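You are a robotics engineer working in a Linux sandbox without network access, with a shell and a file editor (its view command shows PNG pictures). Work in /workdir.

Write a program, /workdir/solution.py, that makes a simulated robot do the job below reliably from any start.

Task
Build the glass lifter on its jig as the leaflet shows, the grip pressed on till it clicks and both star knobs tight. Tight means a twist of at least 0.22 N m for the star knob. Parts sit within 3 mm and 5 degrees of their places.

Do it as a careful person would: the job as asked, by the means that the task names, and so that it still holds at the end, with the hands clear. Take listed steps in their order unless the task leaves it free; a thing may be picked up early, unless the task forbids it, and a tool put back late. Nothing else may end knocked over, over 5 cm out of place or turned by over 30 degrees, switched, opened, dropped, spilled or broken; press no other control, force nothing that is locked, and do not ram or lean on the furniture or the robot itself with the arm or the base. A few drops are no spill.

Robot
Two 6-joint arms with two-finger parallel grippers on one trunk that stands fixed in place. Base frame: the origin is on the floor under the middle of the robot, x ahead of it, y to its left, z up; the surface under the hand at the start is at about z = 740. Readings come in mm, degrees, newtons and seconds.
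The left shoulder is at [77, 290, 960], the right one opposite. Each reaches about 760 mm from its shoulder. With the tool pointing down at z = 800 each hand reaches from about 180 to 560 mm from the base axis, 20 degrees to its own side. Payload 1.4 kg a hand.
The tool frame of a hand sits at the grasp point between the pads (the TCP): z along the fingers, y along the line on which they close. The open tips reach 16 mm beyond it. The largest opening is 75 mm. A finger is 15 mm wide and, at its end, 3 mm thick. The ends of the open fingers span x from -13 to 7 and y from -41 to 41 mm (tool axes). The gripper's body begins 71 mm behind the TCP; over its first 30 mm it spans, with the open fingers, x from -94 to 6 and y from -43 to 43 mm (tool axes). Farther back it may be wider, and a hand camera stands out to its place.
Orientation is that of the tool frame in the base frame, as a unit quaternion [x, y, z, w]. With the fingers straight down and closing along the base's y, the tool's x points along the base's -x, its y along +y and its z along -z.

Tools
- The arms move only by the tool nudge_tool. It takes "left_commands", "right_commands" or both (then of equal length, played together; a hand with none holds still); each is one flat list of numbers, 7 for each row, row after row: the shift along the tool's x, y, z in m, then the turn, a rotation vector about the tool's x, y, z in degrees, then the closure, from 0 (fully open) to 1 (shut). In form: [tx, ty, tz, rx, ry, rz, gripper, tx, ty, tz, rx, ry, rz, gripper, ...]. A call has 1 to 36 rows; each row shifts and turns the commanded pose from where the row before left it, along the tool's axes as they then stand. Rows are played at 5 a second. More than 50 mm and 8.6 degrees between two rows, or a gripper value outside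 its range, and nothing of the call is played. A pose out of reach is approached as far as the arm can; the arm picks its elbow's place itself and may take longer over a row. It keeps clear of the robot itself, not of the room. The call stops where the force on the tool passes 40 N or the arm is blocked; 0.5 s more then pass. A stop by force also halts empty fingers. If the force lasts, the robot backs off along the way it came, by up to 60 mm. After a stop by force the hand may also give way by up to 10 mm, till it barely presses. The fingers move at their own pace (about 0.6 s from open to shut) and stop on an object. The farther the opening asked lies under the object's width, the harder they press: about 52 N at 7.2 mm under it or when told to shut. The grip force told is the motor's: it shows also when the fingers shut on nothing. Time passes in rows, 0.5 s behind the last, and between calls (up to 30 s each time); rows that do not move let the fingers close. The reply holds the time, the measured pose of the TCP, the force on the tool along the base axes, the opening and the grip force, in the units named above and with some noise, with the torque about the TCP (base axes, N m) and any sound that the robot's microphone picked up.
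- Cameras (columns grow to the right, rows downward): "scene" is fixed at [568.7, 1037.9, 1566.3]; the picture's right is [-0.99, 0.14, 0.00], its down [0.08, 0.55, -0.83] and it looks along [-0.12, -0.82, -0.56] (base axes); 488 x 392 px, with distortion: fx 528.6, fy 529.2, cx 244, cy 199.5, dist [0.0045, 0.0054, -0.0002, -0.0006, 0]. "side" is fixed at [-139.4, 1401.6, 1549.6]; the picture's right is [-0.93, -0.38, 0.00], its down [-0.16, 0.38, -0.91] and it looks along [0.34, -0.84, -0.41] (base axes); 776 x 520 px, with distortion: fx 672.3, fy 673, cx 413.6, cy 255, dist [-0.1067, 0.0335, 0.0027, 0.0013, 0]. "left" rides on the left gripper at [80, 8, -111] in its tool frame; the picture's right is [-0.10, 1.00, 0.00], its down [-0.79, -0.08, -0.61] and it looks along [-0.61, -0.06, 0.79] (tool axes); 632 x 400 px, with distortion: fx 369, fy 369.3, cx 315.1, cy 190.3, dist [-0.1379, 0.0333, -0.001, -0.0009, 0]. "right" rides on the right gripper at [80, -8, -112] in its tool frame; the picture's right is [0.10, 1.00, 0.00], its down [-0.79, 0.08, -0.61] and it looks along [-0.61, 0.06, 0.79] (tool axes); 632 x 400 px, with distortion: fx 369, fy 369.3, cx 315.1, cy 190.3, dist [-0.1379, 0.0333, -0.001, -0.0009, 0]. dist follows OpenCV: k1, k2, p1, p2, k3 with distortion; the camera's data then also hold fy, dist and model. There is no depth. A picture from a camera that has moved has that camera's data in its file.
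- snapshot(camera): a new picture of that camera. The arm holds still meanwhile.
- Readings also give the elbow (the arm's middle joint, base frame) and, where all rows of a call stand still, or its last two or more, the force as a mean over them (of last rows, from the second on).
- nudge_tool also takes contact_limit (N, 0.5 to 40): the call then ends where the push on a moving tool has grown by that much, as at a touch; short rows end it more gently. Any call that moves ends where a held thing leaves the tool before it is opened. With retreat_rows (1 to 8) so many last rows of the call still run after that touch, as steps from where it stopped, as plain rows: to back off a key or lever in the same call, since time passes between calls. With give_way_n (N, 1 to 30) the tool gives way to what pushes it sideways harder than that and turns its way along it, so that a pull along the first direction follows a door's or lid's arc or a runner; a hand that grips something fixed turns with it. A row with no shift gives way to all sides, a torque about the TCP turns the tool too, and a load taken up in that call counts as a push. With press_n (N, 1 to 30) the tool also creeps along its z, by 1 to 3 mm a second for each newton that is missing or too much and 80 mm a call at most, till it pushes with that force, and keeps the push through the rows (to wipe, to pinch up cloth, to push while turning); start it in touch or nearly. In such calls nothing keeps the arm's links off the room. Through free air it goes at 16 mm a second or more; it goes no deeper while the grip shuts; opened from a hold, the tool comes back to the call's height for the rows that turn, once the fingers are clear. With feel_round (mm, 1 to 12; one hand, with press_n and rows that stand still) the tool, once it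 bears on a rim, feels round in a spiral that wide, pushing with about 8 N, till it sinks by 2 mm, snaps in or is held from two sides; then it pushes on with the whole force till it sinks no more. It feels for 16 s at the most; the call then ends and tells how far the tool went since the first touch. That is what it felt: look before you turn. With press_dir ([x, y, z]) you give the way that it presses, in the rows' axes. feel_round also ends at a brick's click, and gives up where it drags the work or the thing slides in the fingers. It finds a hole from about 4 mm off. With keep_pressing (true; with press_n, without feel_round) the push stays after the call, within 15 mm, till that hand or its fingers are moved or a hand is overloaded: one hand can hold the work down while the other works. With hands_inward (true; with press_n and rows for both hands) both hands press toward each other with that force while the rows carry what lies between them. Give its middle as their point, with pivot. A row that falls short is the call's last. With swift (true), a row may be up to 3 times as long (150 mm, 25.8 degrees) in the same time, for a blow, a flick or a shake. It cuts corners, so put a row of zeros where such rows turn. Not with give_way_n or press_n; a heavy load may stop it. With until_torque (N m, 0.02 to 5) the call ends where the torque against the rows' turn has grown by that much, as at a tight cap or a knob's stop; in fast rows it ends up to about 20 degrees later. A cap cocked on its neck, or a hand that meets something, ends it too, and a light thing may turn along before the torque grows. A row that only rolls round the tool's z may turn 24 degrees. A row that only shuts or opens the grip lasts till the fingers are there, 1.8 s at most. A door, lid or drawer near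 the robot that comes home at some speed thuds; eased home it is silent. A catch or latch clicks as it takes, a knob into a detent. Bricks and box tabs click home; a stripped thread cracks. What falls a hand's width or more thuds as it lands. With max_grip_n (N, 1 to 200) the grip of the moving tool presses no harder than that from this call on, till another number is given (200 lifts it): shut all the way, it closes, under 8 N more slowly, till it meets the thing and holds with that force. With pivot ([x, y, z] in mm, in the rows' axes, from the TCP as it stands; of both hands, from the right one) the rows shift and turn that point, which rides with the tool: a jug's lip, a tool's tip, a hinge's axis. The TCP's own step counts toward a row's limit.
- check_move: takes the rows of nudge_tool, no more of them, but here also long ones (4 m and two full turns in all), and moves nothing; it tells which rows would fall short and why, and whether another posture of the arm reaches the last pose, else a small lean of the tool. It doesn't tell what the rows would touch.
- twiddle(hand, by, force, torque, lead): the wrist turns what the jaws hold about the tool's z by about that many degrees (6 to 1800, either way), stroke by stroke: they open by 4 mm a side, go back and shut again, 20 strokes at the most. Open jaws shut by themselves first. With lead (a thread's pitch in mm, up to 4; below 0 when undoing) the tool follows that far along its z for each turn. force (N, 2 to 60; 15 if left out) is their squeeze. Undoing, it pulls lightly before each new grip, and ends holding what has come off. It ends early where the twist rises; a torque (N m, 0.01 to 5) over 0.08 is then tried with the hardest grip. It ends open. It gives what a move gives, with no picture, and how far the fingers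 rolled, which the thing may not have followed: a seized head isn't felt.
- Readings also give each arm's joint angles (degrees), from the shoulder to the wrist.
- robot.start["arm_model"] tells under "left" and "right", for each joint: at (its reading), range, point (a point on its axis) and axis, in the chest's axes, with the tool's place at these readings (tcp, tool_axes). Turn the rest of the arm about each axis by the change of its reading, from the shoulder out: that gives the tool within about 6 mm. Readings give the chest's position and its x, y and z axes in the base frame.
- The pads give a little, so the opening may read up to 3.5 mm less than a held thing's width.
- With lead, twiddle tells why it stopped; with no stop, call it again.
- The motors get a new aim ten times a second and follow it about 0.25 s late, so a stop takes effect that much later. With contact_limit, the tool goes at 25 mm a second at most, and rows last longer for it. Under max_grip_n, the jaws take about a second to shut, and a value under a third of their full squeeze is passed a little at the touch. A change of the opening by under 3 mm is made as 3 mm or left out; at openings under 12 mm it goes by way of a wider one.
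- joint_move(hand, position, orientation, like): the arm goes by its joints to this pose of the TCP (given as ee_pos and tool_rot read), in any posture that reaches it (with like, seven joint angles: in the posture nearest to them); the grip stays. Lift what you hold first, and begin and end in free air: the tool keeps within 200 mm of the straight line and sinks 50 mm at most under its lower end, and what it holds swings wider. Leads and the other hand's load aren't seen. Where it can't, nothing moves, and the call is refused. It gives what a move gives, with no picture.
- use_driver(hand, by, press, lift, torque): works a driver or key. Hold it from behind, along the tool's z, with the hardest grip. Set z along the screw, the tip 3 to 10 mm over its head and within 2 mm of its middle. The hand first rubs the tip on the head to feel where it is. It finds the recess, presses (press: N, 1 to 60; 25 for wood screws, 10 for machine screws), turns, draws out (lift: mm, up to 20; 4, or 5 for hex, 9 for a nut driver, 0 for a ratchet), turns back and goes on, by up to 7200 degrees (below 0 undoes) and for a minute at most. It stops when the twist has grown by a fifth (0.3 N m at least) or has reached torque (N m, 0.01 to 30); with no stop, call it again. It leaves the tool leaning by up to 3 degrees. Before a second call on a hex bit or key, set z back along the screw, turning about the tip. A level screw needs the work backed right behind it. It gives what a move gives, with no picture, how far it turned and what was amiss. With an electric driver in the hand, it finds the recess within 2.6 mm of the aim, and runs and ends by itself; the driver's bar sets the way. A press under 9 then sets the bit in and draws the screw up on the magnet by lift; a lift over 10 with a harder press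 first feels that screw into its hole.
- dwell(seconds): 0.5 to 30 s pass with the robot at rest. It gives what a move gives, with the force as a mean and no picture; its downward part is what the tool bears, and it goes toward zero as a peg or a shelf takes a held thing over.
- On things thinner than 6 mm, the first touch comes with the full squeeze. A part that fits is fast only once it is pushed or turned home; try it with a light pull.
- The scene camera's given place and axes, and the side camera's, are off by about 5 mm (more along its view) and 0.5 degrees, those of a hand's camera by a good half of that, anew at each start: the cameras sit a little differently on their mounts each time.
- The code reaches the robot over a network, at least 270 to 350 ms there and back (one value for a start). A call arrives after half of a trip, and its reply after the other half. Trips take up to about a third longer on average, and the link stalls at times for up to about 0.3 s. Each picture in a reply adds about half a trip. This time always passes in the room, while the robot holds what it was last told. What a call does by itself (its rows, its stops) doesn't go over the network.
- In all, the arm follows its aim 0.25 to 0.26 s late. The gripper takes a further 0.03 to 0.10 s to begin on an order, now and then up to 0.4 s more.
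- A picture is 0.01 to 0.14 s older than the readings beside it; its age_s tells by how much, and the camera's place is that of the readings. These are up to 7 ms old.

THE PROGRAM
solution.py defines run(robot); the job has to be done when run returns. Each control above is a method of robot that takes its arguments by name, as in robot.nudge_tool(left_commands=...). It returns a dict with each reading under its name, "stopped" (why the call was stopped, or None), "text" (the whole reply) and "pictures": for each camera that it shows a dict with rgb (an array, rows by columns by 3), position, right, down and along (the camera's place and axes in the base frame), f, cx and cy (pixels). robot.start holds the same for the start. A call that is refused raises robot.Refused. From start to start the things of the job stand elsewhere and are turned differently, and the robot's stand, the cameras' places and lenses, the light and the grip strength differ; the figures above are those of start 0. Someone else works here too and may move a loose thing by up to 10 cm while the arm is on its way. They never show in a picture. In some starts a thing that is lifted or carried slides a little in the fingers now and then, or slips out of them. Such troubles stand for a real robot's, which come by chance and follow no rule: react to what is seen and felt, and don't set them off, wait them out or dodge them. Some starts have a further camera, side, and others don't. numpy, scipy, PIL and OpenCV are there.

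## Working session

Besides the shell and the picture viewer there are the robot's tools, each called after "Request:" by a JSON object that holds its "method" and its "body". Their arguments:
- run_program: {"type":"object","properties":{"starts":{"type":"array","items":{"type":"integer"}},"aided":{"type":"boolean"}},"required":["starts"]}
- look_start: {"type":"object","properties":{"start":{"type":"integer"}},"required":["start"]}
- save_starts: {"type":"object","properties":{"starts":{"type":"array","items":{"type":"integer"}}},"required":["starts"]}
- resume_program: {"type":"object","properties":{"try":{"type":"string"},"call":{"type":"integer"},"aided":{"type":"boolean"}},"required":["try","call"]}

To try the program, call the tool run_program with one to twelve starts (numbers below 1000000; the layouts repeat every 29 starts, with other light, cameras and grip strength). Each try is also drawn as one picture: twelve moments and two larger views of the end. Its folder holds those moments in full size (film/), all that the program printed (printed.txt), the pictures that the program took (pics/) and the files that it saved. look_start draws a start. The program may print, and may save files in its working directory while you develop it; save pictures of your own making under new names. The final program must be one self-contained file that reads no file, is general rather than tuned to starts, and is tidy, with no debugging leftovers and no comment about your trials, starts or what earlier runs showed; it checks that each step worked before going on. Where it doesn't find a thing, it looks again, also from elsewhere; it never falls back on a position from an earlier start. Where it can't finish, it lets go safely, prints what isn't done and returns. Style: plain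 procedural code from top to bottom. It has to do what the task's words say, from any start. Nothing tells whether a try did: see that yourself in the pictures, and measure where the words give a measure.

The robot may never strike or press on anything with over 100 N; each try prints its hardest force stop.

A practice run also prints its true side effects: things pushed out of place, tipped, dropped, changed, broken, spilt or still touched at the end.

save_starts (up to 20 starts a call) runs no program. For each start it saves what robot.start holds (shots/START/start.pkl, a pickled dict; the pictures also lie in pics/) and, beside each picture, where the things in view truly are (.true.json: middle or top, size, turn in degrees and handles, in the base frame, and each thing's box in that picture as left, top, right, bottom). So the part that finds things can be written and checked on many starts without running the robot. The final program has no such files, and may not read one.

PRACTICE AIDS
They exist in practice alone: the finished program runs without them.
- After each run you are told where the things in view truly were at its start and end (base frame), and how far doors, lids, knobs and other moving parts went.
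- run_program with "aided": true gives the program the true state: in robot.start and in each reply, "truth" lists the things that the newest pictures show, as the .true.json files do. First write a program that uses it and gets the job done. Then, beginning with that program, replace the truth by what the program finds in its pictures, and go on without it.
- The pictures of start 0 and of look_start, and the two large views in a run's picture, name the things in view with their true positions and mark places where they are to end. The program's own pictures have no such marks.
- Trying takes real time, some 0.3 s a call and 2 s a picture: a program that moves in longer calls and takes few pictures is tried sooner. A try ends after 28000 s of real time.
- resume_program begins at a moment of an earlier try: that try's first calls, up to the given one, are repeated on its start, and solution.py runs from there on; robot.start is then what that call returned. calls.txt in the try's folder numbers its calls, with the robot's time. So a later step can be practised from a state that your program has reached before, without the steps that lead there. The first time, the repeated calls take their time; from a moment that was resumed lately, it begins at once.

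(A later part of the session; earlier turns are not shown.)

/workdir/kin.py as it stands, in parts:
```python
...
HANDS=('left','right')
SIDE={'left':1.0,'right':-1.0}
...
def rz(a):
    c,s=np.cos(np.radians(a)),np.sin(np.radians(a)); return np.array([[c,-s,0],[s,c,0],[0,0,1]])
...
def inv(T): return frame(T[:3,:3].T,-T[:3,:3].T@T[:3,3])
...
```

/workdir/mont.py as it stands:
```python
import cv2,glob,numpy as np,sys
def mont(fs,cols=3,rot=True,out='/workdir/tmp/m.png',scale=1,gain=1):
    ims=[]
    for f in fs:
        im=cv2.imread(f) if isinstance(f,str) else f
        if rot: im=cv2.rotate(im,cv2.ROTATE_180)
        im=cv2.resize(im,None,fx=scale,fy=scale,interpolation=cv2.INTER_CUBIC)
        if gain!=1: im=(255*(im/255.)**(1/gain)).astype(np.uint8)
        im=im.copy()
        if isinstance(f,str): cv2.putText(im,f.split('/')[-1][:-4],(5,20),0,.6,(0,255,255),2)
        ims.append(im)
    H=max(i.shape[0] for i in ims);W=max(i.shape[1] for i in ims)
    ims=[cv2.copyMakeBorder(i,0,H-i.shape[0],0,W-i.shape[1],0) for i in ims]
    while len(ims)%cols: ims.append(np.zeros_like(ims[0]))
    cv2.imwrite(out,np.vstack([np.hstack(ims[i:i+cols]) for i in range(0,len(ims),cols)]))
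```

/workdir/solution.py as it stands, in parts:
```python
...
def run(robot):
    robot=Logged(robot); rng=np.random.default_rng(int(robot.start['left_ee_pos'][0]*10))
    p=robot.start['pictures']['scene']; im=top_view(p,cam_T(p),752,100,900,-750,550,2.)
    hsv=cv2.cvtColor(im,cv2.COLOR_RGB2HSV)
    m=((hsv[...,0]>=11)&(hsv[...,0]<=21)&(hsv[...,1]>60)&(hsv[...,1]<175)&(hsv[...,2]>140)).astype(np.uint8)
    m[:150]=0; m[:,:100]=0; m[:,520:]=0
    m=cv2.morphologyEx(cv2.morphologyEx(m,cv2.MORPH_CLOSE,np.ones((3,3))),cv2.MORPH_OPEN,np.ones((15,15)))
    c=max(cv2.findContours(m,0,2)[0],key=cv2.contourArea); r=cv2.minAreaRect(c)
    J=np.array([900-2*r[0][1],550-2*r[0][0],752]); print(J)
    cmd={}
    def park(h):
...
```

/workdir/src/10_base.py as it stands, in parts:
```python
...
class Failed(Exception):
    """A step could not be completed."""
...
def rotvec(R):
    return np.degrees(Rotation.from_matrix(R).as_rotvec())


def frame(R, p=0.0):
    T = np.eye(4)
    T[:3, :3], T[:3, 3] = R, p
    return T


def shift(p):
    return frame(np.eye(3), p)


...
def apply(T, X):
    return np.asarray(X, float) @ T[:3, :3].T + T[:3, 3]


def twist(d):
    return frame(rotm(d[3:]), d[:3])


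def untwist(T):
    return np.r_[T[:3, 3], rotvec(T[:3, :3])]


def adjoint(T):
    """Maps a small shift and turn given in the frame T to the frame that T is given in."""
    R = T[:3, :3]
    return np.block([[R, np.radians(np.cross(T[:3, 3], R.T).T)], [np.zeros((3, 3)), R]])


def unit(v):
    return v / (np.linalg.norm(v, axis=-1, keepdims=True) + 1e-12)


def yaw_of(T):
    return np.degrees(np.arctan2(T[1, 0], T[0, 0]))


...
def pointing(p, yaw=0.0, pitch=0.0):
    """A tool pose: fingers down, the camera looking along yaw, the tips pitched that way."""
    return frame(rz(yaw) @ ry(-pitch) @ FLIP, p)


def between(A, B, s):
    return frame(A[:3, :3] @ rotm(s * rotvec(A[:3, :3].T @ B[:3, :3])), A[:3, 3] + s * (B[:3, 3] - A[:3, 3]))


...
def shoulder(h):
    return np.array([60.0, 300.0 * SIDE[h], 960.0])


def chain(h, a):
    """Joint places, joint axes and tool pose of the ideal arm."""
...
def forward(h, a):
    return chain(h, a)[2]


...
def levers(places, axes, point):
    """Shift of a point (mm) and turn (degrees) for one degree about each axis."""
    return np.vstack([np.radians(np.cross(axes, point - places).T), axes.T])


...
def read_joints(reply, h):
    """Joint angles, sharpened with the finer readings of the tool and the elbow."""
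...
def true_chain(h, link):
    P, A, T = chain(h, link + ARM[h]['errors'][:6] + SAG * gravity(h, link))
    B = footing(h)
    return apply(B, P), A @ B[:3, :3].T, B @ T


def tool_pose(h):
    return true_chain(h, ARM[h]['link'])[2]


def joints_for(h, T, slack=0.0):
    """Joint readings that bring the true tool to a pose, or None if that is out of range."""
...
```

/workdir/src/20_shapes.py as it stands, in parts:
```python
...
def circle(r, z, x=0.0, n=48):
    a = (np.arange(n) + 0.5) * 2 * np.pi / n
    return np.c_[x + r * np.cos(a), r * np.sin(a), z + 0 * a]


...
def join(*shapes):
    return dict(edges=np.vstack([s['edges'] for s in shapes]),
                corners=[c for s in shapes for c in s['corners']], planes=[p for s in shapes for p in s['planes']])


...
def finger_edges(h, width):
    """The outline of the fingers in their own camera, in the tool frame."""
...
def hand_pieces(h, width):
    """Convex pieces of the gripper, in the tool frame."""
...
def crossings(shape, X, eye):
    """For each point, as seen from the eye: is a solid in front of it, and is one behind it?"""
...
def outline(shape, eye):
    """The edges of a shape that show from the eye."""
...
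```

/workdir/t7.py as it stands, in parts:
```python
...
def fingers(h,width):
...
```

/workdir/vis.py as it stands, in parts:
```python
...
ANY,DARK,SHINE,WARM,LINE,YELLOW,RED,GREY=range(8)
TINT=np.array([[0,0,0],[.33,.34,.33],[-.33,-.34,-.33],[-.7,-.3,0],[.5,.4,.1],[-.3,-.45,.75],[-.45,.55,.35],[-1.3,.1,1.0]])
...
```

```bash
cd /workdir/src
cat > 30_motion.py <<'EOF'
# ------------------------------------------------------------------ moving the soft arm

STIFFNESS = np.radians([80.0, 80.0, 80.0, 10.0, 10.0, 10.0])
FRICTION = np.array([0.5, 1.7, 1.1, 1.2, 1.05, 1.0])
BREAKAWAY = np.array([0.8, 1.8, 1.05, 1.2, 1.3, 1.0])
BIAS = np.array([0.0, -0.3, -0.3, 0.1, 0.0, 0.0])
JOINTS = np.arange(6)
JOINT_SETS = np.array(list(itertools.product((False, True), repeat=6)))


def note(reply):
    """Takes in the readings of a reply. The links follow the motors with a little play."""
    for h in HANDS:
        arm = ARM[h]
        arm['q'] = read_joints(reply, h)
        arm['link'] = np.clip(arm.get('link', arm['q']), arm['q'] - PLAY, arm['q'] + PLAY)
        arm['width'] = reply[h + '_width']
    STATE['reply'] = reply
    return reply


def give(h, q, force, torque=(0, 0, 0)):
    """How far the aim must lead the joints for the tool to exert a force and a torque (N, N m)."""
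    P, A, T = chain(h, q)
    return (np.cross(A, T[:3, 3] - P) @ force / 1000 + A @ np.asarray(torque, float)) / STIFFNESS


def neutral(h, q):
    """The aim at which friction holds each joint in the middle of its band."""
    return q + ARM[h]['drag'].mean(0) + give(h, q, ARM[h]['weight'] * UP)


def play(h, aims, widths=None, **options):
    """Sends a list of joint aims as rows."""
    arm = ARM[h]
    widths = [arm['asked']] * len(aims) if widths is None else widths
    poses = [forward(h, a) for a in (arm['aim'], *aims)]
    rows = [[*(untwist(inv(A) @ B) / [1000, 1000, 1000, 1, 1, 1]), 1 - w / OPEN]
            for A, B, w in zip(poses, poses[1:], widths)]
    for first in range(0, len(rows), 36):
        chunk = rows[first:first + 36]
        reply = note(STATE['robot'].nudge_tool(**{h + '_commands': np.ravel(chunk).tolist()}, **options))
        arm['aim'], arm['asked'] = aims[first + len(chunk) - 1], widths[first + len(chunk) - 1]
        if reply['stopped']:
            log(h, 'stopped:', reply['stopped'])  #D
            anchor(h)
            break
    return reply


def anchor(h):
    """Sets the aim to a known value where the arm stands, after a call that moved it by itself."""
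    arm = ARM[h]
    aim = neutral(h, arm['q'])
    T = forward(h, aim)
    like = np.insert(aim * [-SIDE[h], 1, 1, 1, SIDE[h], SIDE[h]] + [0, 0, 90, 90, 90, 0], 2, 0)
    note(STATE['robot'].joint_move(hand=h, position=T[:3, 3].tolist(), like=like.tolist(),
                                   orientation=Rotation.from_matrix(T[:3, :3]).as_quat().tolist()))
    arm['aim'] = aim


def paced(h, path, pace):
    """Spreads rows along a joint path, about pace mm each, easing in and out."""
    path = np.array(path)
    tips = np.array([forward(h, q)[:3, 3] for q in path])
    steps = np.maximum(np.linalg.norm(np.diff(tips, axis=0), axis=1), 5.5 * np.abs(np.diff(path, axis=0)).max(1))
    length = np.r_[0, np.cumsum(steps + 1e-6)]
    n = int(np.ceil(length[-1] / pace)) + 2
    speed = np.minimum(np.minimum(np.arange(n) + 0.7, np.arange(n)[::-1] + 0.4), 2.5)
    at = np.cumsum(speed) / speed.sum() * length[-1]
    return np.column_stack([np.interp(at, length, path[:, j]) for j in JOINTS])


def follow(h, path, pace=25.0, width=None, relax=True):
    """Runs along a joint path, leading each joint by its friction, and learns that friction."""
    arm = ARM[h]
    stops = paced(h, [arm['q'], *path], pace)
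    way = np.diff(np.vstack([arm['q'], stops]), axis=0)
    way = np.clip(way / np.linalg.norm(way, axis=1)[:, None].clip(1e-6) * 25, -1, 1)
    band = (arm['drag'][1] - arm['drag'][0]) / 2
    aims = [neutral(h, q) + band * w for q, w in zip(stops, way)]
    aims += [aims[-1]] * 2 + [neutral(h, stops[-1])] * relax
    moved_far = np.abs(stops[-1] - stops[max(0, len(stops) - 7)]) > 1.0
    reply = play(h, aims, None if width is None else [width] * len(aims))
    miss = arm['q'] - stops[-1]
    if not reply['stopped'] and np.abs(miss).max() < 1.5:
        arm['drag'][(way[-1] > 0).astype(int), JOINTS] -= 0.5 * miss * (moved_far & (np.abs(way[-1]) == 1))
    log(h, 'follow miss', miss, way[-1].round(1), len(aims))  #D
    return reply


def straight(h, goal, slack=4.0):
    """The joint path on which the tool goes straight to a pose, or None."""
    start = tool_pose(h)
    n = 2 + int(np.abs(untwist(inv(start) @ goal)).max() / 6)
    path = [joints_for(h, between(start, goal, s), slack) for s in np.linspace(0, 1, n)]
    if any(q is None for q in path):
        return None
    lead = PLAY * np.clip((path[-1] - path[-2]) / 0.05, -1, 1)
    return [q + lead for q in path[1:]]


def go_straight(h, goal, pace=8.0, width=None):
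    path = straight(h, goal)
    if path is None:
        raise Failed('a pose is out of reach')
    return follow(h, path, pace, width)


def pulse(h, step):
    """Moves joints by small steps: a short push past their friction, then back to rest."""
    arm = ARM[h]
    before, way = arm['q'], np.sign(step)
    side = (way > 0).astype(int)
    push = np.abs(step) + arm['breakaway'][side, JOINTS]
    out = neutral(h, before) + way * push
    play(h, [out, out, neutral(h, before + step)])
    gone = (arm['q'] - before) * way
    change = np.where(gone > 0.03, 0.6 * (np.abs(step) - gone), np.minimum(np.abs(step), 0.15) + 0.08)
    arm['breakaway'][side, JOINTS] += np.clip(change, -0.4, 0.4) * np.abs(way)
    arm['breakaway'] = np.clip(arm['breakaway'], 0.3 * BREAKAWAY, BREAKAWAY + 1.0)
    log(h, 'pulse', step, '->', arm['q'] - before)  #D


def error_of(h, goal, point):
    """What a point of the tool, and the tool's turn, still lack to a pose (world axes)."""
    T = tool_pose(h)
    return np.r_[apply(goal, point) - apply(T, point), rotvec(goal[:3, :3] @ T[:3, :3].T)]


def settle(h, goal, point, within, tries=10):
    """Pulses the tool onto a pose. within: the allowed level, height, lean and turn errors at the tool's point."""
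    arm = ARM[h]
    allowed = np.array(within, float)[[0, 0, 1, 2, 2, 3]]
    for _ in range(tries):
        error = error_of(h, goal, point) / allowed
        if error @ error < 1:
            return True
        places, axes, T = true_chain(h, arm['link'])
        J = levers(places, axes, apply(T, point)) / allowed[:, None]
        options = []
        for used in JOINT_SETS[1:]:
            K = J * used
            scatter = (K * K).sum(0)
            step = np.linalg.solve(K.T @ K + np.diag(0.05 * scatter + 1e-3), K.T @ error)
            options.append((((K @ step - error) ** 2).sum() + scatter @ (0.1 ** 2 + 0.05 * step ** 2), step))
        step = min(options, key=lambda option: option[0])[1]
        step = np.where(np.abs(step) > 0.01, arm['link'] + step + PLAY * np.sign(step) - arm['q'], 0)
        pulse(h, np.clip(step, -2.5, 2.5))
    error = error_of(h, goal, point) / allowed
    return error @ error < 1


def set_fingers(h, width, **options):
    """Opens or shuts the fingers while the arm rests."""
    play(h, [ARM[h]['aim']] * 3, [width] * 3, **options)
    return ARM[h]['width']


EOF
cat > 40_vision.py <<'EOF'
# ------------------------------------------------------------------ fitting shapes to pictures

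def project(p, X):
    """Pixels of points that are given in the camera's frame."""
    z = np.maximum(X[..., 2], 1e-3)
    x, y = X[..., 0] / z, X[..., 1] / z
    k1, k2, p1, p2, k3 = p['dist']
    r2 = np.minimum(x * x + y * y, 2.5)
    k = 1 + r2 * (k1 + r2 * (k2 + r2 * k3))
    return np.stack([p['f'] * (x * k + 2 * p1 * x * y + p2 * (r2 + 2 * x * x)) + p['cx'],
                     p['fy'] * (y * k + p1 * (r2 + 2 * y * y) + 2 * p2 * x * y) + p['cy']], -1)


def sample(image, u):
    u = np.clip(u, -9, 9999).astype(np.float32)
    return cv2.remap(image, u[..., 0], u[..., 1], cv2.INTER_LINEAR, borderMode=cv2.BORDER_REPLICATE)


def camera_pose(p):
    return true_chain(p['hand'], p['link'])[2] @ ARM[p['hand']]['mount']


def cover(p, T, pieces, grow):
    """The pixels that convex pieces hide; T is their pose in the camera's frame."""
    mask = np.zeros(p['image'].shape[:2], np.uint8)
    for corners in pieces:
        if len(corners) < 12:
            corners = np.vstack([corners, *[(corners + np.roll(corners, k, 0)) / 2 for k in range(1, 5)]])
        X = apply(T, corners)
        X = X[X[:, 2] > 10]
        if len(X) > 2 and (np.hypot(X[:, 0], X[:, 1]) / X[:, 2]).min() < 1.5:
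            cv2.fillConvexPoly(mask, cv2.convexHull(np.clip(project(p, X), -3000, 3000).round().astype(np.int32)), 1)
    return cv2.dilate(mask, cv2.getStructuringElement(cv2.MORPH_ELLIPSE, (2 * grow + 1, 2 * grow + 1)))


def mask_hand(p):
    p['mask'] = cover(p, inv(ARM[p['hand']]['mount']), hand_pieces(p['hand'], p['width']), 3)


def develop(h, raw):
    """Prepares a hand camera's picture: colours balanced on the blue table, the gripper masked."""
    arm = ARM[h]
    image = cv2.GaussianBlur(raw['rgb'].astype(np.float32), (0, 0), 0.6)
    p = {key: raw[key] for key in ('f', 'fy', 'cx', 'cy', 'dist')}
    p.update(hand=h, link=arm['link'], width=arm['width'], image=image)
    mask_hand(p)
    free = image[p['mask'] == 0] + 6
    blue = free[(free[:, 2] > 1.12 * free[:, 0]) & (free[:, 2] > free[:, 1]) & (free[:, 2] > 60)]
    if len(blue) > 4000 or (len(blue) > 200 and 'table' not in arm):
        arm['table'] = np.median(blue, 0)
    table = arm.get('table', TABLE_COLOUR)
    p['image'] = (image * TABLE_COLOUR / table).astype(np.float32)
    return p


def snapshot(h):
    return develop(h, STATE['robot'].snapshot(camera=h)['pictures'][h])


def in_view(p, X, u, mask):
    rows, columns = mask.shape
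    ok = (X[..., 2] > 20) & (np.hypot(X[..., 0], X[..., 1]) < 1.35 * X[..., 2])
    ok &= (u[..., 0] > 3) & (u[..., 0] < columns - 4) & (u[..., 1] > 3) & (u[..., 1] < rows - 4)
    ok[ok] = mask[u[ok][:, 1].round().astype(int), u[ok][:, 0].round().astype(int)] == 0
    return ok


def edges_in_picture(p, T, shape, mask, blockers=()):
    """The edges that show, their places in the camera's frame, their pixels and their outward normals."""
    E = outline(shape, inv(T)[:3, 3])
    X = apply(T, E[:, POINT])
    u = project(p, X)
    ok = in_view(p, X, u, mask)
    for pose, other in blockers:
        ok[ok] = ~crossings(other, apply(inv(pose), X[ok]), inv(pose)[:3, 3])[0]
    E, X, u = E[ok], X[ok], u[ok]
    along, out = (project(p, X + 0.05 * E[:, columns] @ T[:3, :3].T) - u for columns in (ALONG, OUT))
    n = unit(np.c_[along[:, 1], -along[:, 0]])
    return E, X, u, n * np.where((n * out).sum(1) < 0, -1, 1)[:, None], ok.mean() if len(ok) else 0.0


def response(p, u, n, kind, offsets):
    """Edge strength at half-pixel offsets along the normals."""
    s = np.r_[offsets[0] - np.arange(4, 0, -1) / 2, offsets, offsets[-1] + np.arange(1, 5) / 2]
    at, side = u[:, None] + s[None, :, None] * n[:, None], 1.2 * np.c_[-n[:, 1], n[:, 0]][:, None]
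    profile = sum(sample(p['image'], at + k * side) for k in (-1, 0, 1)) / 3
    tinted = (profile * TINT[kind][:, None]).sum(2)
    any_step = np.sqrt(((profile[:, 6:-2] - profile[:, 2:-6]) ** 2).mean(2))
    line = 0.75 * (tinted[:, 8:] + tinted[:, :-8]) - 1.5 * tinted[:, 4:-4] - 0.45 * np.abs(tinted[:, 8:] - tinted[:, :-8])
    strength = np.where((kind == ANY)[:, None], any_step, tinted[:, 6:-2] - tinted[:, 2:-6])
    strength = np.where(np.isin(kind, (DARK_LINE, LIGHT_LINE))[:, None], line, strength)
    return strength / (0.04 * profile.mean((1, 2)) + 4)[:, None]


def peaks(strength, offsets):
    """The three strongest edges along each normal: offsets and strengths."""
    middle = strength[:, 1:-1]
    tops = np.where((middle >= strength[:, :-2]) & (middle > strength[:, 2:]) & (middle > 0.45), middle, 0)
    k, i = np.argsort(-tops, 1)[:, :3], np.arange(len(strength))[:, None]
    a, b, c = (strength[i, k + d] for d in range(3))
    return offsets[k + 1] + 0.5 * np.clip(0.5 * (a - c) / np.minimum(a - 2 * b + c, -1e-6), -1, 1), tops[i, k]


def fit(p, expected, shape, sigma, T=None, reaches=(8, 4, 2.5), mask=None, blockers=()):
    """Fits a shape's pose in the camera's frame. sigma: how far it may be from the expected pose, in its own axes."""
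    mask = p['mask'] if mask is None else mask
    prior = np.diag(1 / np.square(np.array(sigma, float))) if np.ndim(sigma) == 1 else sigma
    T = expected if T is None else T
    for reach in reaches:
        E, X, u, n, share = edges_in_picture(p, T, shape, mask, blockers)
        if len(E) < 8:
            return dict(T=T, score=0.0, count=0, share=share)
        offsets = np.arange(-reach, reach + 0.1, 0.5)
        strength = response(p, u, n, E[:, KIND].astype(int), offsets)
        strength[sample(mask, u[:, None] + offsets[None, :, None] * n[:, None]) > 0] = 0
        found, power = peaks(strength, offsets)
        G = np.stack([((project(p, X + 0.01 * axis) - u) * n).sum(1) / 0.01 for axis in T[:3, :3].T], 1)
        J = np.c_[G, np.radians(np.cross(E[:, POINT], G))]
        worth = power / (power + 1.5) * np.sqrt(power / (power.max(1, keepdims=True) + 1e-9))
        d, off_prior, i = np.zeros(6), untwist(inv(expected) @ T), np.arange(len(E))
        for soft in np.geomspace(0.6 * reach, max(0.5, 0.15 * reach), 6):
            w = worth / (1 + ((found - (J @ d)[:, None]) / soft) ** 2 / 2) ** 2
            k = w.argmax(1)
            weighted = J * (w[i, k] * E[:, WEIGHT] / (0.5 + 0.3 * soft) ** 2)[:, None]
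            H, pull = weighted.T @ J, weighted.T @ found[i, k]
            d = np.linalg.solve(H + prior, pull - prior @ off_prior)
        T = T @ twist(d)
    good = (np.abs(found[i, k] - J @ d) < 1.0) & (power[i, k] > 0.7)
    return dict(T=T, H=H, pull=pull - H @ d, edges=E, good=good, count=int(good.sum()), share=share,
                score=float(good @ E[:, WEIGHT] / E[:, WEIGHT].sum()))


def slide(p, T, shape, radius, step=2.0, mask=None, blockers=()):
    """The best shift of a shape across the picture, within a radius in pixels, and how well it matches there."""
    mask = p['mask'] if mask is None else mask
    E, X, u, n, _ = edges_in_picture(p, T, shape, 0 * mask, blockers)
    if len(E) < 8:
        return T, 0.0
    span = np.arange(-radius, radius + 0.1, step)
    shifts = np.stack(np.meshgrid(span, span), -1).reshape(-1, 2)
    image = cv2.GaussianBlur(p['image'], (0, 0), 0.6 * step)
    at, across, kind = u[:, None] + shifts, n[:, None] * (0.5 + 0.6 * step), E[:, KIND].astype(int)
    A, B, C = (sample(image, at + k * across) for k in (1, -1, 0))
    a, b, c = ((v * TINT[kind][:, None]).sum(2) for v in (A, B, C))
    strength = np.where((kind == ANY)[:, None], np.sqrt(((A - B) ** 2).mean(2)), a - b)
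    strength = np.where(np.isin(kind, (DARK_LINE, LIGHT_LINE))[:, None], 2 * (a + b - 2 * c) - np.abs(a - b), strength)
    strength = np.maximum(strength, 0)
    match = E[:, WEIGHT] @ np.where(sample(mask, at) > 0, 0.1, strength / (strength + 20)) / E[:, WEIGHT].sum()
    best = shifts[match.argmax()] / p['f'] * X[:, 2].mean()
    return shift([*best, 0]) @ T, match.max()


def spin(p, T, shape, angles, mask=None, blockers=()):
    """The pose, among turns about the shape's own axis, whose edges show most strongly."""
    mask = p['mask'] if mask is None else mask
    poses, matches = [T @ frame(rz(a)) for a in angles], []
    for pose in poses:
        E, _, u, n, _ = edges_in_picture(p, pose, shape, mask, blockers)
        power = response(p, u, n, E[:, KIND].astype(int), np.arange(-1, 1.1, 0.5)).max(1).clip(0) if len(E) else 0
        matches.append((E[:, WEIGHT] * (power / (power + 2) - 0.3)).sum())
    return poses[int(np.argmax(matches))]


# ------------------------------------------------------------------ calibration

TABLE_COLOUR = np.array([110.0, 130.0, 160.0])
ARM_SPREAD = np.array([1.5, 1.0, 1.2, 1.5, 2.0, 3.0, 1.0, 1.5, 1.0, 0.25, 0.3, 0.01])


def fit_mount(h, pictures):
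    """Finds how a camera sits on its gripper, from the outline of the fingers."""
    arm = ARM[h]
    stated = inv(arm['stated mount'])
    prior = adjoint(stated).T @ np.diag(1 / np.square([3, 3, 3, 0.3, 0.3, 0.3])) @ adjoint(stated)
    views = [(p, finger_edges(h, p['width']), 0 * p['mask']) for p in pictures]
    starts = [fit(p, stated, shape, prior, slide(p, stated, shape, 26, 2, blank)[0], (12, 8, 5, 3), blank)
              for p, shape, blank in views]
    T = max(starts, key=lambda m: m['count'])['T']
    for reach in (5, 3, 2.5):
        fits = [fit(p, T, shape, [1e-3] * 6, None, (reach,), blank) for p, shape, blank in views]
        fits = [m for m in fits if m['count']]
        pull = sum(m['pull'] for m in fits) - prior @ untwist(inv(stated) @ T)
        T = T @ twist(np.linalg.solve(sum(m['H'] for m in fits) + prior, pull))
    arm['mount'] = inv(T)
    log(h, 'mount', untwist(stated @ arm['mount']), np.array([m['score'] for m in fits]))  #D
    for p in pictures:
        mask_hand(p)


def calibrate():
    """Fits the arms' joint and base errors, and the jig's place, to all sightings of the jig."""
    lift = np.zeros(27)
    lift[[8, 20]] = 4.0
    prior = np.linalg.inv(np.diag(np.r_[ARM_SPREAD, ARM_SPREAD, 100, 100, 30] ** 2) + np.outer(lift, lift))
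    for _ in range(3):
        jig = STATE['jig']
        A, b = prior.copy(), -prior @ np.r_[ARM['left']['errors'], ARM['right']['errors'], 0, 0, 0]
        for h, link, seen, spread in STATE['sightings']:
            places, axes, T = true_chain(h, link)
            placed = T @ ARM[h]['mount'] @ seen
            miss = np.r_[jig[:3, 3] - placed[:3, 3], rotvec(jig[:3, :3] @ placed[:3, :3].T)]
            joints = levers(places, axes, jig[:3, 3])
            J, k = np.zeros((6, 27)), 12 * HANDS.index(h)
            J[:, k:k + 6], J[:, k + 6:k + 12] = joints, adjoint(shift(shoulder(h) - jig[:3, 3]))
            J[[0, 1, 5], [24, 25, 26]] = -1
            turn = adjoint(frame(jig[:3, :3]))
            W = np.linalg.inv(turn @ spread @ turn.T + 0.08 ** 2 * joints @ joints.T + np.diag([0.04] * 3 + [4e-4] * 3))
            W /= 1 + miss @ W @ miss / 30
            A += J.T @ W @ J
            b += J.T @ W @ miss
        d = np.linalg.solve(A, b)
        ARM['left']['errors'] = ARM['left']['errors'] + d[:12]
        ARM['right']['errors'] = ARM['right']['errors'] + d[12:24]
        STATE['jig'] = frame(rz(yaw_of(jig) + d[26]), jig[:3, 3] + [d[24], d[25], 0])


def record_sighting(p, m):
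    """Keeps a good fit of the jig for the calibration."""
    if m['score'] > 0.7 and m['count'] > 80:
        STATE['sightings'].append((p['hand'], p['link'], m['T'], 4 * np.linalg.inv(m['H'] + 1e-4 * np.eye(6))))
        return True
    return False


EOF
cat > 90_run.py <<'EOF'
def begin(robot):
    """Sets up the state from the first readings."""
    STATE.clear()
    STATE.update(robot=robot, sightings=[], things=[], mounted={})
    for h in HANDS:
        raw = robot.start['pictures'][h]
        tool = frame(Rotation.from_quat(robot.start[h + '_tool_rot']).as_matrix(), robot.start[h + '_ee_pos'])
        axes = Rotation.from_matrix(np.array([raw['right'], raw['down'], raw['along']]).T).as_matrix()
        mount = inv(tool) @ frame(axes, raw['position'])
        ARM[h] = {'errors': np.zeros(12), 'mount': mount, 'stated mount': mount, 'asked': OPEN, 'weight': 0.0,
                  'drag': np.array([BIAS - FRICTION, BIAS + FRICTION]), 'breakaway': np.array([BREAKAWAY] * 2),
                  'held': None}
    note(robot.start)
    for h in HANDS:
        anchor(h)


EOF
cd ..; cat > build.py <<'EOF'
import sys,glob,re
main=sys.argv[1] if len(sys.argv)>1 else None
src=''.join(open(f).read() for f in sorted(glob.glob('/workdir/src/*.py')))
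if main=='final':
    src=''.join(l for l in src.splitlines(True) if not l.rstrip().endswith('#D')).rstrip()+'\n'
else:
    src+='\n'+open('/workdir/dev.py').read()
    if main: src+='\n'+open(main).read()
open('/workdir/solution.py','w').write(src); compile(src,'solution.py','exec')
EOF
cat > lib.py <<'EOF'
import glob as _g
for _f in sorted(_g.glob('/workdir/src/*.py'))+['/workdir/dev.py']: exec(compile(open(_f).read(),_f,'exec'))
import sys; sys.path.insert(0,'/workdir')
from mont import mont
from plot import plot,grid
EOF
cat > dev.py <<'EOF'
import pickle,time,traceback,copy
np.set_printoptions(precision=2,suppress=True,linewidth=200)
LOGF=[]
def log(*a):
    s='%3d %6.1f '%(len(getattr(STATE.get('robot'),'calls',[])),STATE['reply']['time'] if 'reply' in STATE else 0)+' '.join(str(round(float(x),2)) if isinstance(x,(float,np.floating)) else str(x) for x in a)
    if not LOGF: LOGF.append(open('log.txt','w'))
    LOGF[0].write(s+'\n'); LOGF[0].flush()
def say(*a):
    log('##',*a); print(*[round(float(x),2) if isinstance(x,(float,np.floating)) else x for x in a])
class Logged:
    def __init__(s,robot): s._r=robot; s.start=robot.start; s.Refused=robot.Refused; s.calls=[]; s.t0=time.time()
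    def __getattr__(s,n):
        f=getattr(s._r,n)
        def call(**k):
            r=f(**k); s.calls.append((n,k,{a:b for a,b in dict(r).items() if a!='pictures'},{h:ARM[h].get('aim') for h in ARM}))
            extra=[l for l in r['text'].split('\n') if not l.startswith(('left','right','time','chest','picture','taken'))]
            if extra and n!='snapshot': log('   reply',n,extra)
            return r
        return call
    def save(s): pickle.dump(s.calls,open('calls.pkl','wb'))
def draw(p,fits,scale=1.5):
    im=cv2.resize(np.clip(p['image'],0,255).astype(np.uint8)[...,::-1],None,fx=scale,fy=scale,interpolation=cv2.INTER_CUBIC)
    for m in fits:
        if m and m.get('count'):
            for a,g in zip(project(p,apply(m['T'],m['edges'][:,:3])),m['good']): cv2.circle(im,tuple(np.round(((a+.5)*scale-.5)*16).astype(int).tolist()),12,(0,255,0) if g else (255,0,255),-1,cv2.LINE_AA,4)
    return im
def show(name,p,*fits):
    cv2.imwrite('v%03d_%s.jpg'%(len(getattr(STATE.get('robot'),'calls',[])),name),cv2.rotate(draw(p,fits),cv2.ROTATE_180),[1,92])
def slim(p): return dict(p,image=np.clip(p['image']*.8,0,255).round().astype(np.uint8))
def fat(p): return dict(p,image=p['image'].astype(np.float32)/.8)
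EOF
cat > m_survey.py <<'EOF'
VIEWS=[((380,330,970),80,0),((380,400,970),-90,0),((400,250,980),0,8),((380,100,970),-90,0),((400,0,980),-20,8)]
def run(robot):
    robot=Logged(robot); begin(robot); P=[]
    def go(h,T,width=None):
        q=joints_for(h,T,4); follow(h,np.linspace(ARM[h]['q'],q,12)[1:],width=width)
    park=lambda h:go(h,pointing([240,490*SIDE[h],950],40*SIDE[h]))
    for h in HANDS: P.append(develop(h,robot.start['pictures'][h])); park(h)
    for h in HANDS:
        s=SIDE[h]
        for i,((x,y,z),yaw,pitch) in enumerate(VIEWS):
            go(h,pointing([x,s*y-40+40*s,z],s*yaw,pitch),0.0); P.append(snapshot(h))
        go(h,pointing([380,s*200-40+40*s,960],-50*s,0),OPEN); P.append(snapshot(h))
        rng=np.random.default_rng(1)
        for i in range(6):
            T=pointing([rng.uniform(300,450),s*rng.uniform(100,400),rng.uniform(850,880)],rng.uniform(-60,60),rng.uniform(0,20))
            go(h,shift([0,0,50])@T); r=go_straight(h,T); n=len(robot.calls); e=error_of(h,T,[0,0,16])
            ok=settle(h,T,[0,0,16],(.6,1.5,1.5,1.5),15); say(h,'first',e,ok,len(robot.calls)-n,error_of(h,T,[0,0,16]))
        say(ARM[h]['drag'],ARM[h]['breakaway'])
        park(h)
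    pickle.dump(([slim(p) for p in P],ARM),open('survey.pkl','wb')); robot.save()
EOF
python build.py m_survey.py
```

```text
(no output)
```

Request:
{"method": "run_program", "body": {"starts": [2,9,16,18], "aided": true}}

```text
start 2: the program crashed; ended at 41 s after 13 calls; force stops 0; side effects: none; picture: runs/008_start2/film.png
truly, at the start (base frame, mm): suction pad middle [283.0, 141.0, 763.0], turned -110.0 degrees; coil spring middle [508.0, -67.0, 747.0], turned 102.0 degrees; suction pad middle [269.0, -454.0, 763.0], turned -91.0 degrees; coil spring middle [504.0, -427.0, 747.0], turned -16.0 degrees; lifter body middle [252.0, -152.0, 766.0], turned -85.0 degrees; handle grip middle [429.0, -647.0, 747.0], turned 2.0 degrees; star knob middle [443.0, 148.0, 749.0], turned 62.0 degrees; star knob middle [513.0, -262.0, 749.0], turned 72.0 degrees; leaflet middle [691.0, -219.0, 873.0], turned -92.0 degrees
truly, at the end (base frame, mm): suction pad middle [283.0, 141.0, 763.0], turned -110.0 degrees; coil spring middle [508.0, -67.0, 747.0], turned 102.0 degrees; suction pad middle [269.0, -454.0, 763.0], turned -91.0 degrees; coil spring middle [504.0, -427.0, 747.0], turned -16.0 degrees; lifter body middle [252.0, -152.0, 766.0], turned -85.0 degrees; handle grip middle [429.0, -647.0, 747.0], turned 2.0 degrees; star knob middle [443.0, 148.0, 749.0], turned 62.0 degrees; star knob middle [513.0, -262.0, 749.0], turned 72.0 degrees
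Traceback (most recent call last):
  File "solution.py", line 855, in run
    go(h,pointing([x,s*y-40+40*s,z],s*yaw,pitch),0.0); P.append(snapshot(h))
    ~~^^^^^^^^^^^^^^^^^^^^^^^^^^^^^^^^^^^^^^^^^^^^^^^
  File "solution.py", line 849, in go
    q=joints_for(h,T,4); follow(h,np.linspace(ARM[h]['q'],q,12)[1:],width=width)
                                  ~~~~~~~~~~~^^^^^^^^^^^^^^^^^^
TypeError: unsupported operand type(s) for -: 'NoneType' and 'float'

start 9: the program crashed; ended at 42 s after 13 calls; force stops 0; side effects: none; picture: runs/008_start9/film.png
truly, at the start (base frame, mm): suction pad middle [558.0, 256.0, 763.0], turned -26.0 degrees; coil spring middle [389.0, 149.0, 747.0], turned 81.0 degrees; suction pad middle [264.0, -448.0, 763.0], turned -58.0 degrees; coil spring middle [413.0, -381.0, 747.0], turned -139.0 degrees; lifter body middle [270.0, -148.0, 766.0], turned -91.0 degrees; handle grip middle [473.0, -312.0, 747.0], turned -100.0 degrees; star knob middle [338.0, 235.0, 749.0], turned -109.0 degrees; star knob middle [506.0, -439.0, 749.0], turned -92.0 degrees; leaflet middle [611.0, -128.0, 873.0], turned -91.0 degrees
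truly, at the end (base frame, mm): suction pad middle [558.0, 256.0, 763.0], turned -26.0 degrees; coil spring middle [389.0, 149.0, 747.0], turned 81.0 degrees; suction pad middle [264.0, -448.0, 763.0], turned -58.0 degrees; coil spring middle [413.0, -381.0, 747.0], turned -139.0 degrees; lifter body middle [270.0, -148.0, 766.0], turned -91.0 degrees; handle grip middle [473.0, -312.0, 747.0], turned -100.0 degrees; star knob middle [338.0, 235.0, 749.0], turned -109.0 degrees; star knob middle [506.0, -439.0, 749.0], turned -92.0 degrees; leaflet middle [611.0, -128.0, 873.0], turned -91.0 degrees
Traceback (most recent call last):
  File "solution.py", line 855, in run
    go(h,pointing([x,s*y-40+40*s,z],s*yaw,pitch),0.0); P.append(snapshot(h))
    ~~^^^^^^^^^^^^^^^^^^^^^^^^^^^^^^^^^^^^^^^^^^^^^^^
  File "solution.py", line 849, in go
    q=joints_for(h,T,4); follow(h,np.linspace(ARM[h]['q'],q,12)[1:],width=width)
                                  ~~~~~~~~~~~^^^^^^^^^^^^^^^^^^
TypeError: unsupported operand type(s) for -: 'NoneType' and 'float'

start 16: the program crashed; ended at 40 s after 13 calls; force stops 0; side effects: none; picture: runs/008_start16/film.png
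truly, at the start (base frame, mm): suction pad middle [417.0, 344.0, 763.0], turned 179.0 degrees; coil spring middle [495.0, 193.0, 747.0], turned 9.0 degrees; suction pad middle [429.0, -367.0, 763.0], turned 90.0 degrees; coil spring middle [352.0, -458.0, 747.0], turned 18.0 degrees; lifter body middle [350.0, -121.0, 766.0], turned -92.0 degrees; handle grip middle [771.0, -378.0, 747.0], turned 27.0 degrees; star knob middle [647.0, 263.0, 749.0], turned 79.0 degrees; star knob middle [676.0, -484.0, 749.0], turned -123.0 degrees
truly, at the end (base frame, mm): suction pad middle [417.0, 344.0, 763.0], turned 179.0 degrees; coil spring middle [495.0, 193.0, 747.0], turned 9.0 degrees; suction pad middle [429.0, -367.0, 763.0], turned 90.0 degrees; coil spring middle [352.0, -458.0, 747.0], turned 18.0 degrees; lifter body middle [350.0, -121.0, 766.0], turned -92.0 degrees; handle grip middle [771.0, -378.0, 747.0], turned 27.0 degrees; star knob middle [647.0, 263.0, 749.0], turned 79.0 degrees; star knob middle [676.0, -484.0, 749.0], turned -123.0 degrees
Traceback (most recent call last):
  File "solution.py", line 855, in run
    go(h,pointing([x,s*y-40+40*s,z],s*yaw,pitch),0.0); P.append(snapshot(h))
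    ~~^^^^^^^^^^^^^^^^^^^^^^^^^^^^^^^^^^^^^^^^^^^^^^^
  File "solution.py", line 849, in go
    q=joints_for(h,T,4); follow(h,np.linspace(ARM[h]['q'],q,12)[1:],width=width)
                                  ~~~~~~~~~~~^^^^^^^^^^^^^^^^^^
TypeError: unsupported operand type(s) for -: 'NoneType' and 'float'

start 18: the program crashed; ended at 40 s after 13 calls; force stops 0; side effects: none; picture: runs/008_start18/film.png
truly, at the start (base frame, mm): suction pad middle [407.0, 160.0, 763.0], turned -129.0 degrees; coil spring middle [623.0, 201.0, 747.0], turned 59.0 degrees; suction pad middle [379.0, -426.0, 763.0], turned -137.0 degrees; coil spring middle [609.0, -183.0, 747.0], turned 169.0 degrees; lifter body middle [364.0, -146.0, 766.0], turned -96.0 degrees; handle grip middle [703.0, -460.0, 747.0], turned 57.0 degrees; star knob middle [479.0, 328.0, 749.0], turned 145.0 degrees; star knob middle [543.0, -498.0, 749.0], turned 18.0 degrees
truly, at the end (base frame, mm): suction pad middle [407.0, 160.0, 763.0], turned -129.0 degrees; coil spring middle [623.0, 201.0, 747.0], turned 59.0 degrees; suction pad middle [379.0, -426.0, 763.0], turned -137.0 degrees; coil spring middle [609.0, -183.0, 747.0], turned 169.0 degrees; lifter body middle [364.0, -146.0, 766.0], turned -96.0 degrees; handle grip middle [703.0, -460.0, 747.0], turned 57.0 degrees; star knob middle [479.0, 328.0, 749.0], turned 145.0 degrees; star knob middle [543.0, -498.0, 749.0], turned 18.0 degrees
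Traceback (most recent call last):
  File "solution.py", line 855, in run
    go(h,pointing([x,s*y-40+40*s,z],s*yaw,pitch),0.0); P.append(snapshot(h))
    ~~^^^^^^^^^^^^^^^^^^^^^^^^^^^^^^^^^^^^^^^^^^^^^^^
  File "solution.py", line 849, in go
    q=joints_for(h,T,4); follow(h,np.linspace(ARM[h]['q'],q,12)[1:],width=width)
                                  ~~~~~~~~~~~^^^^^^^^^^^^^^^^^^
TypeError: unsupported operand type(s) for -: 'NoneType' and 'float'
```

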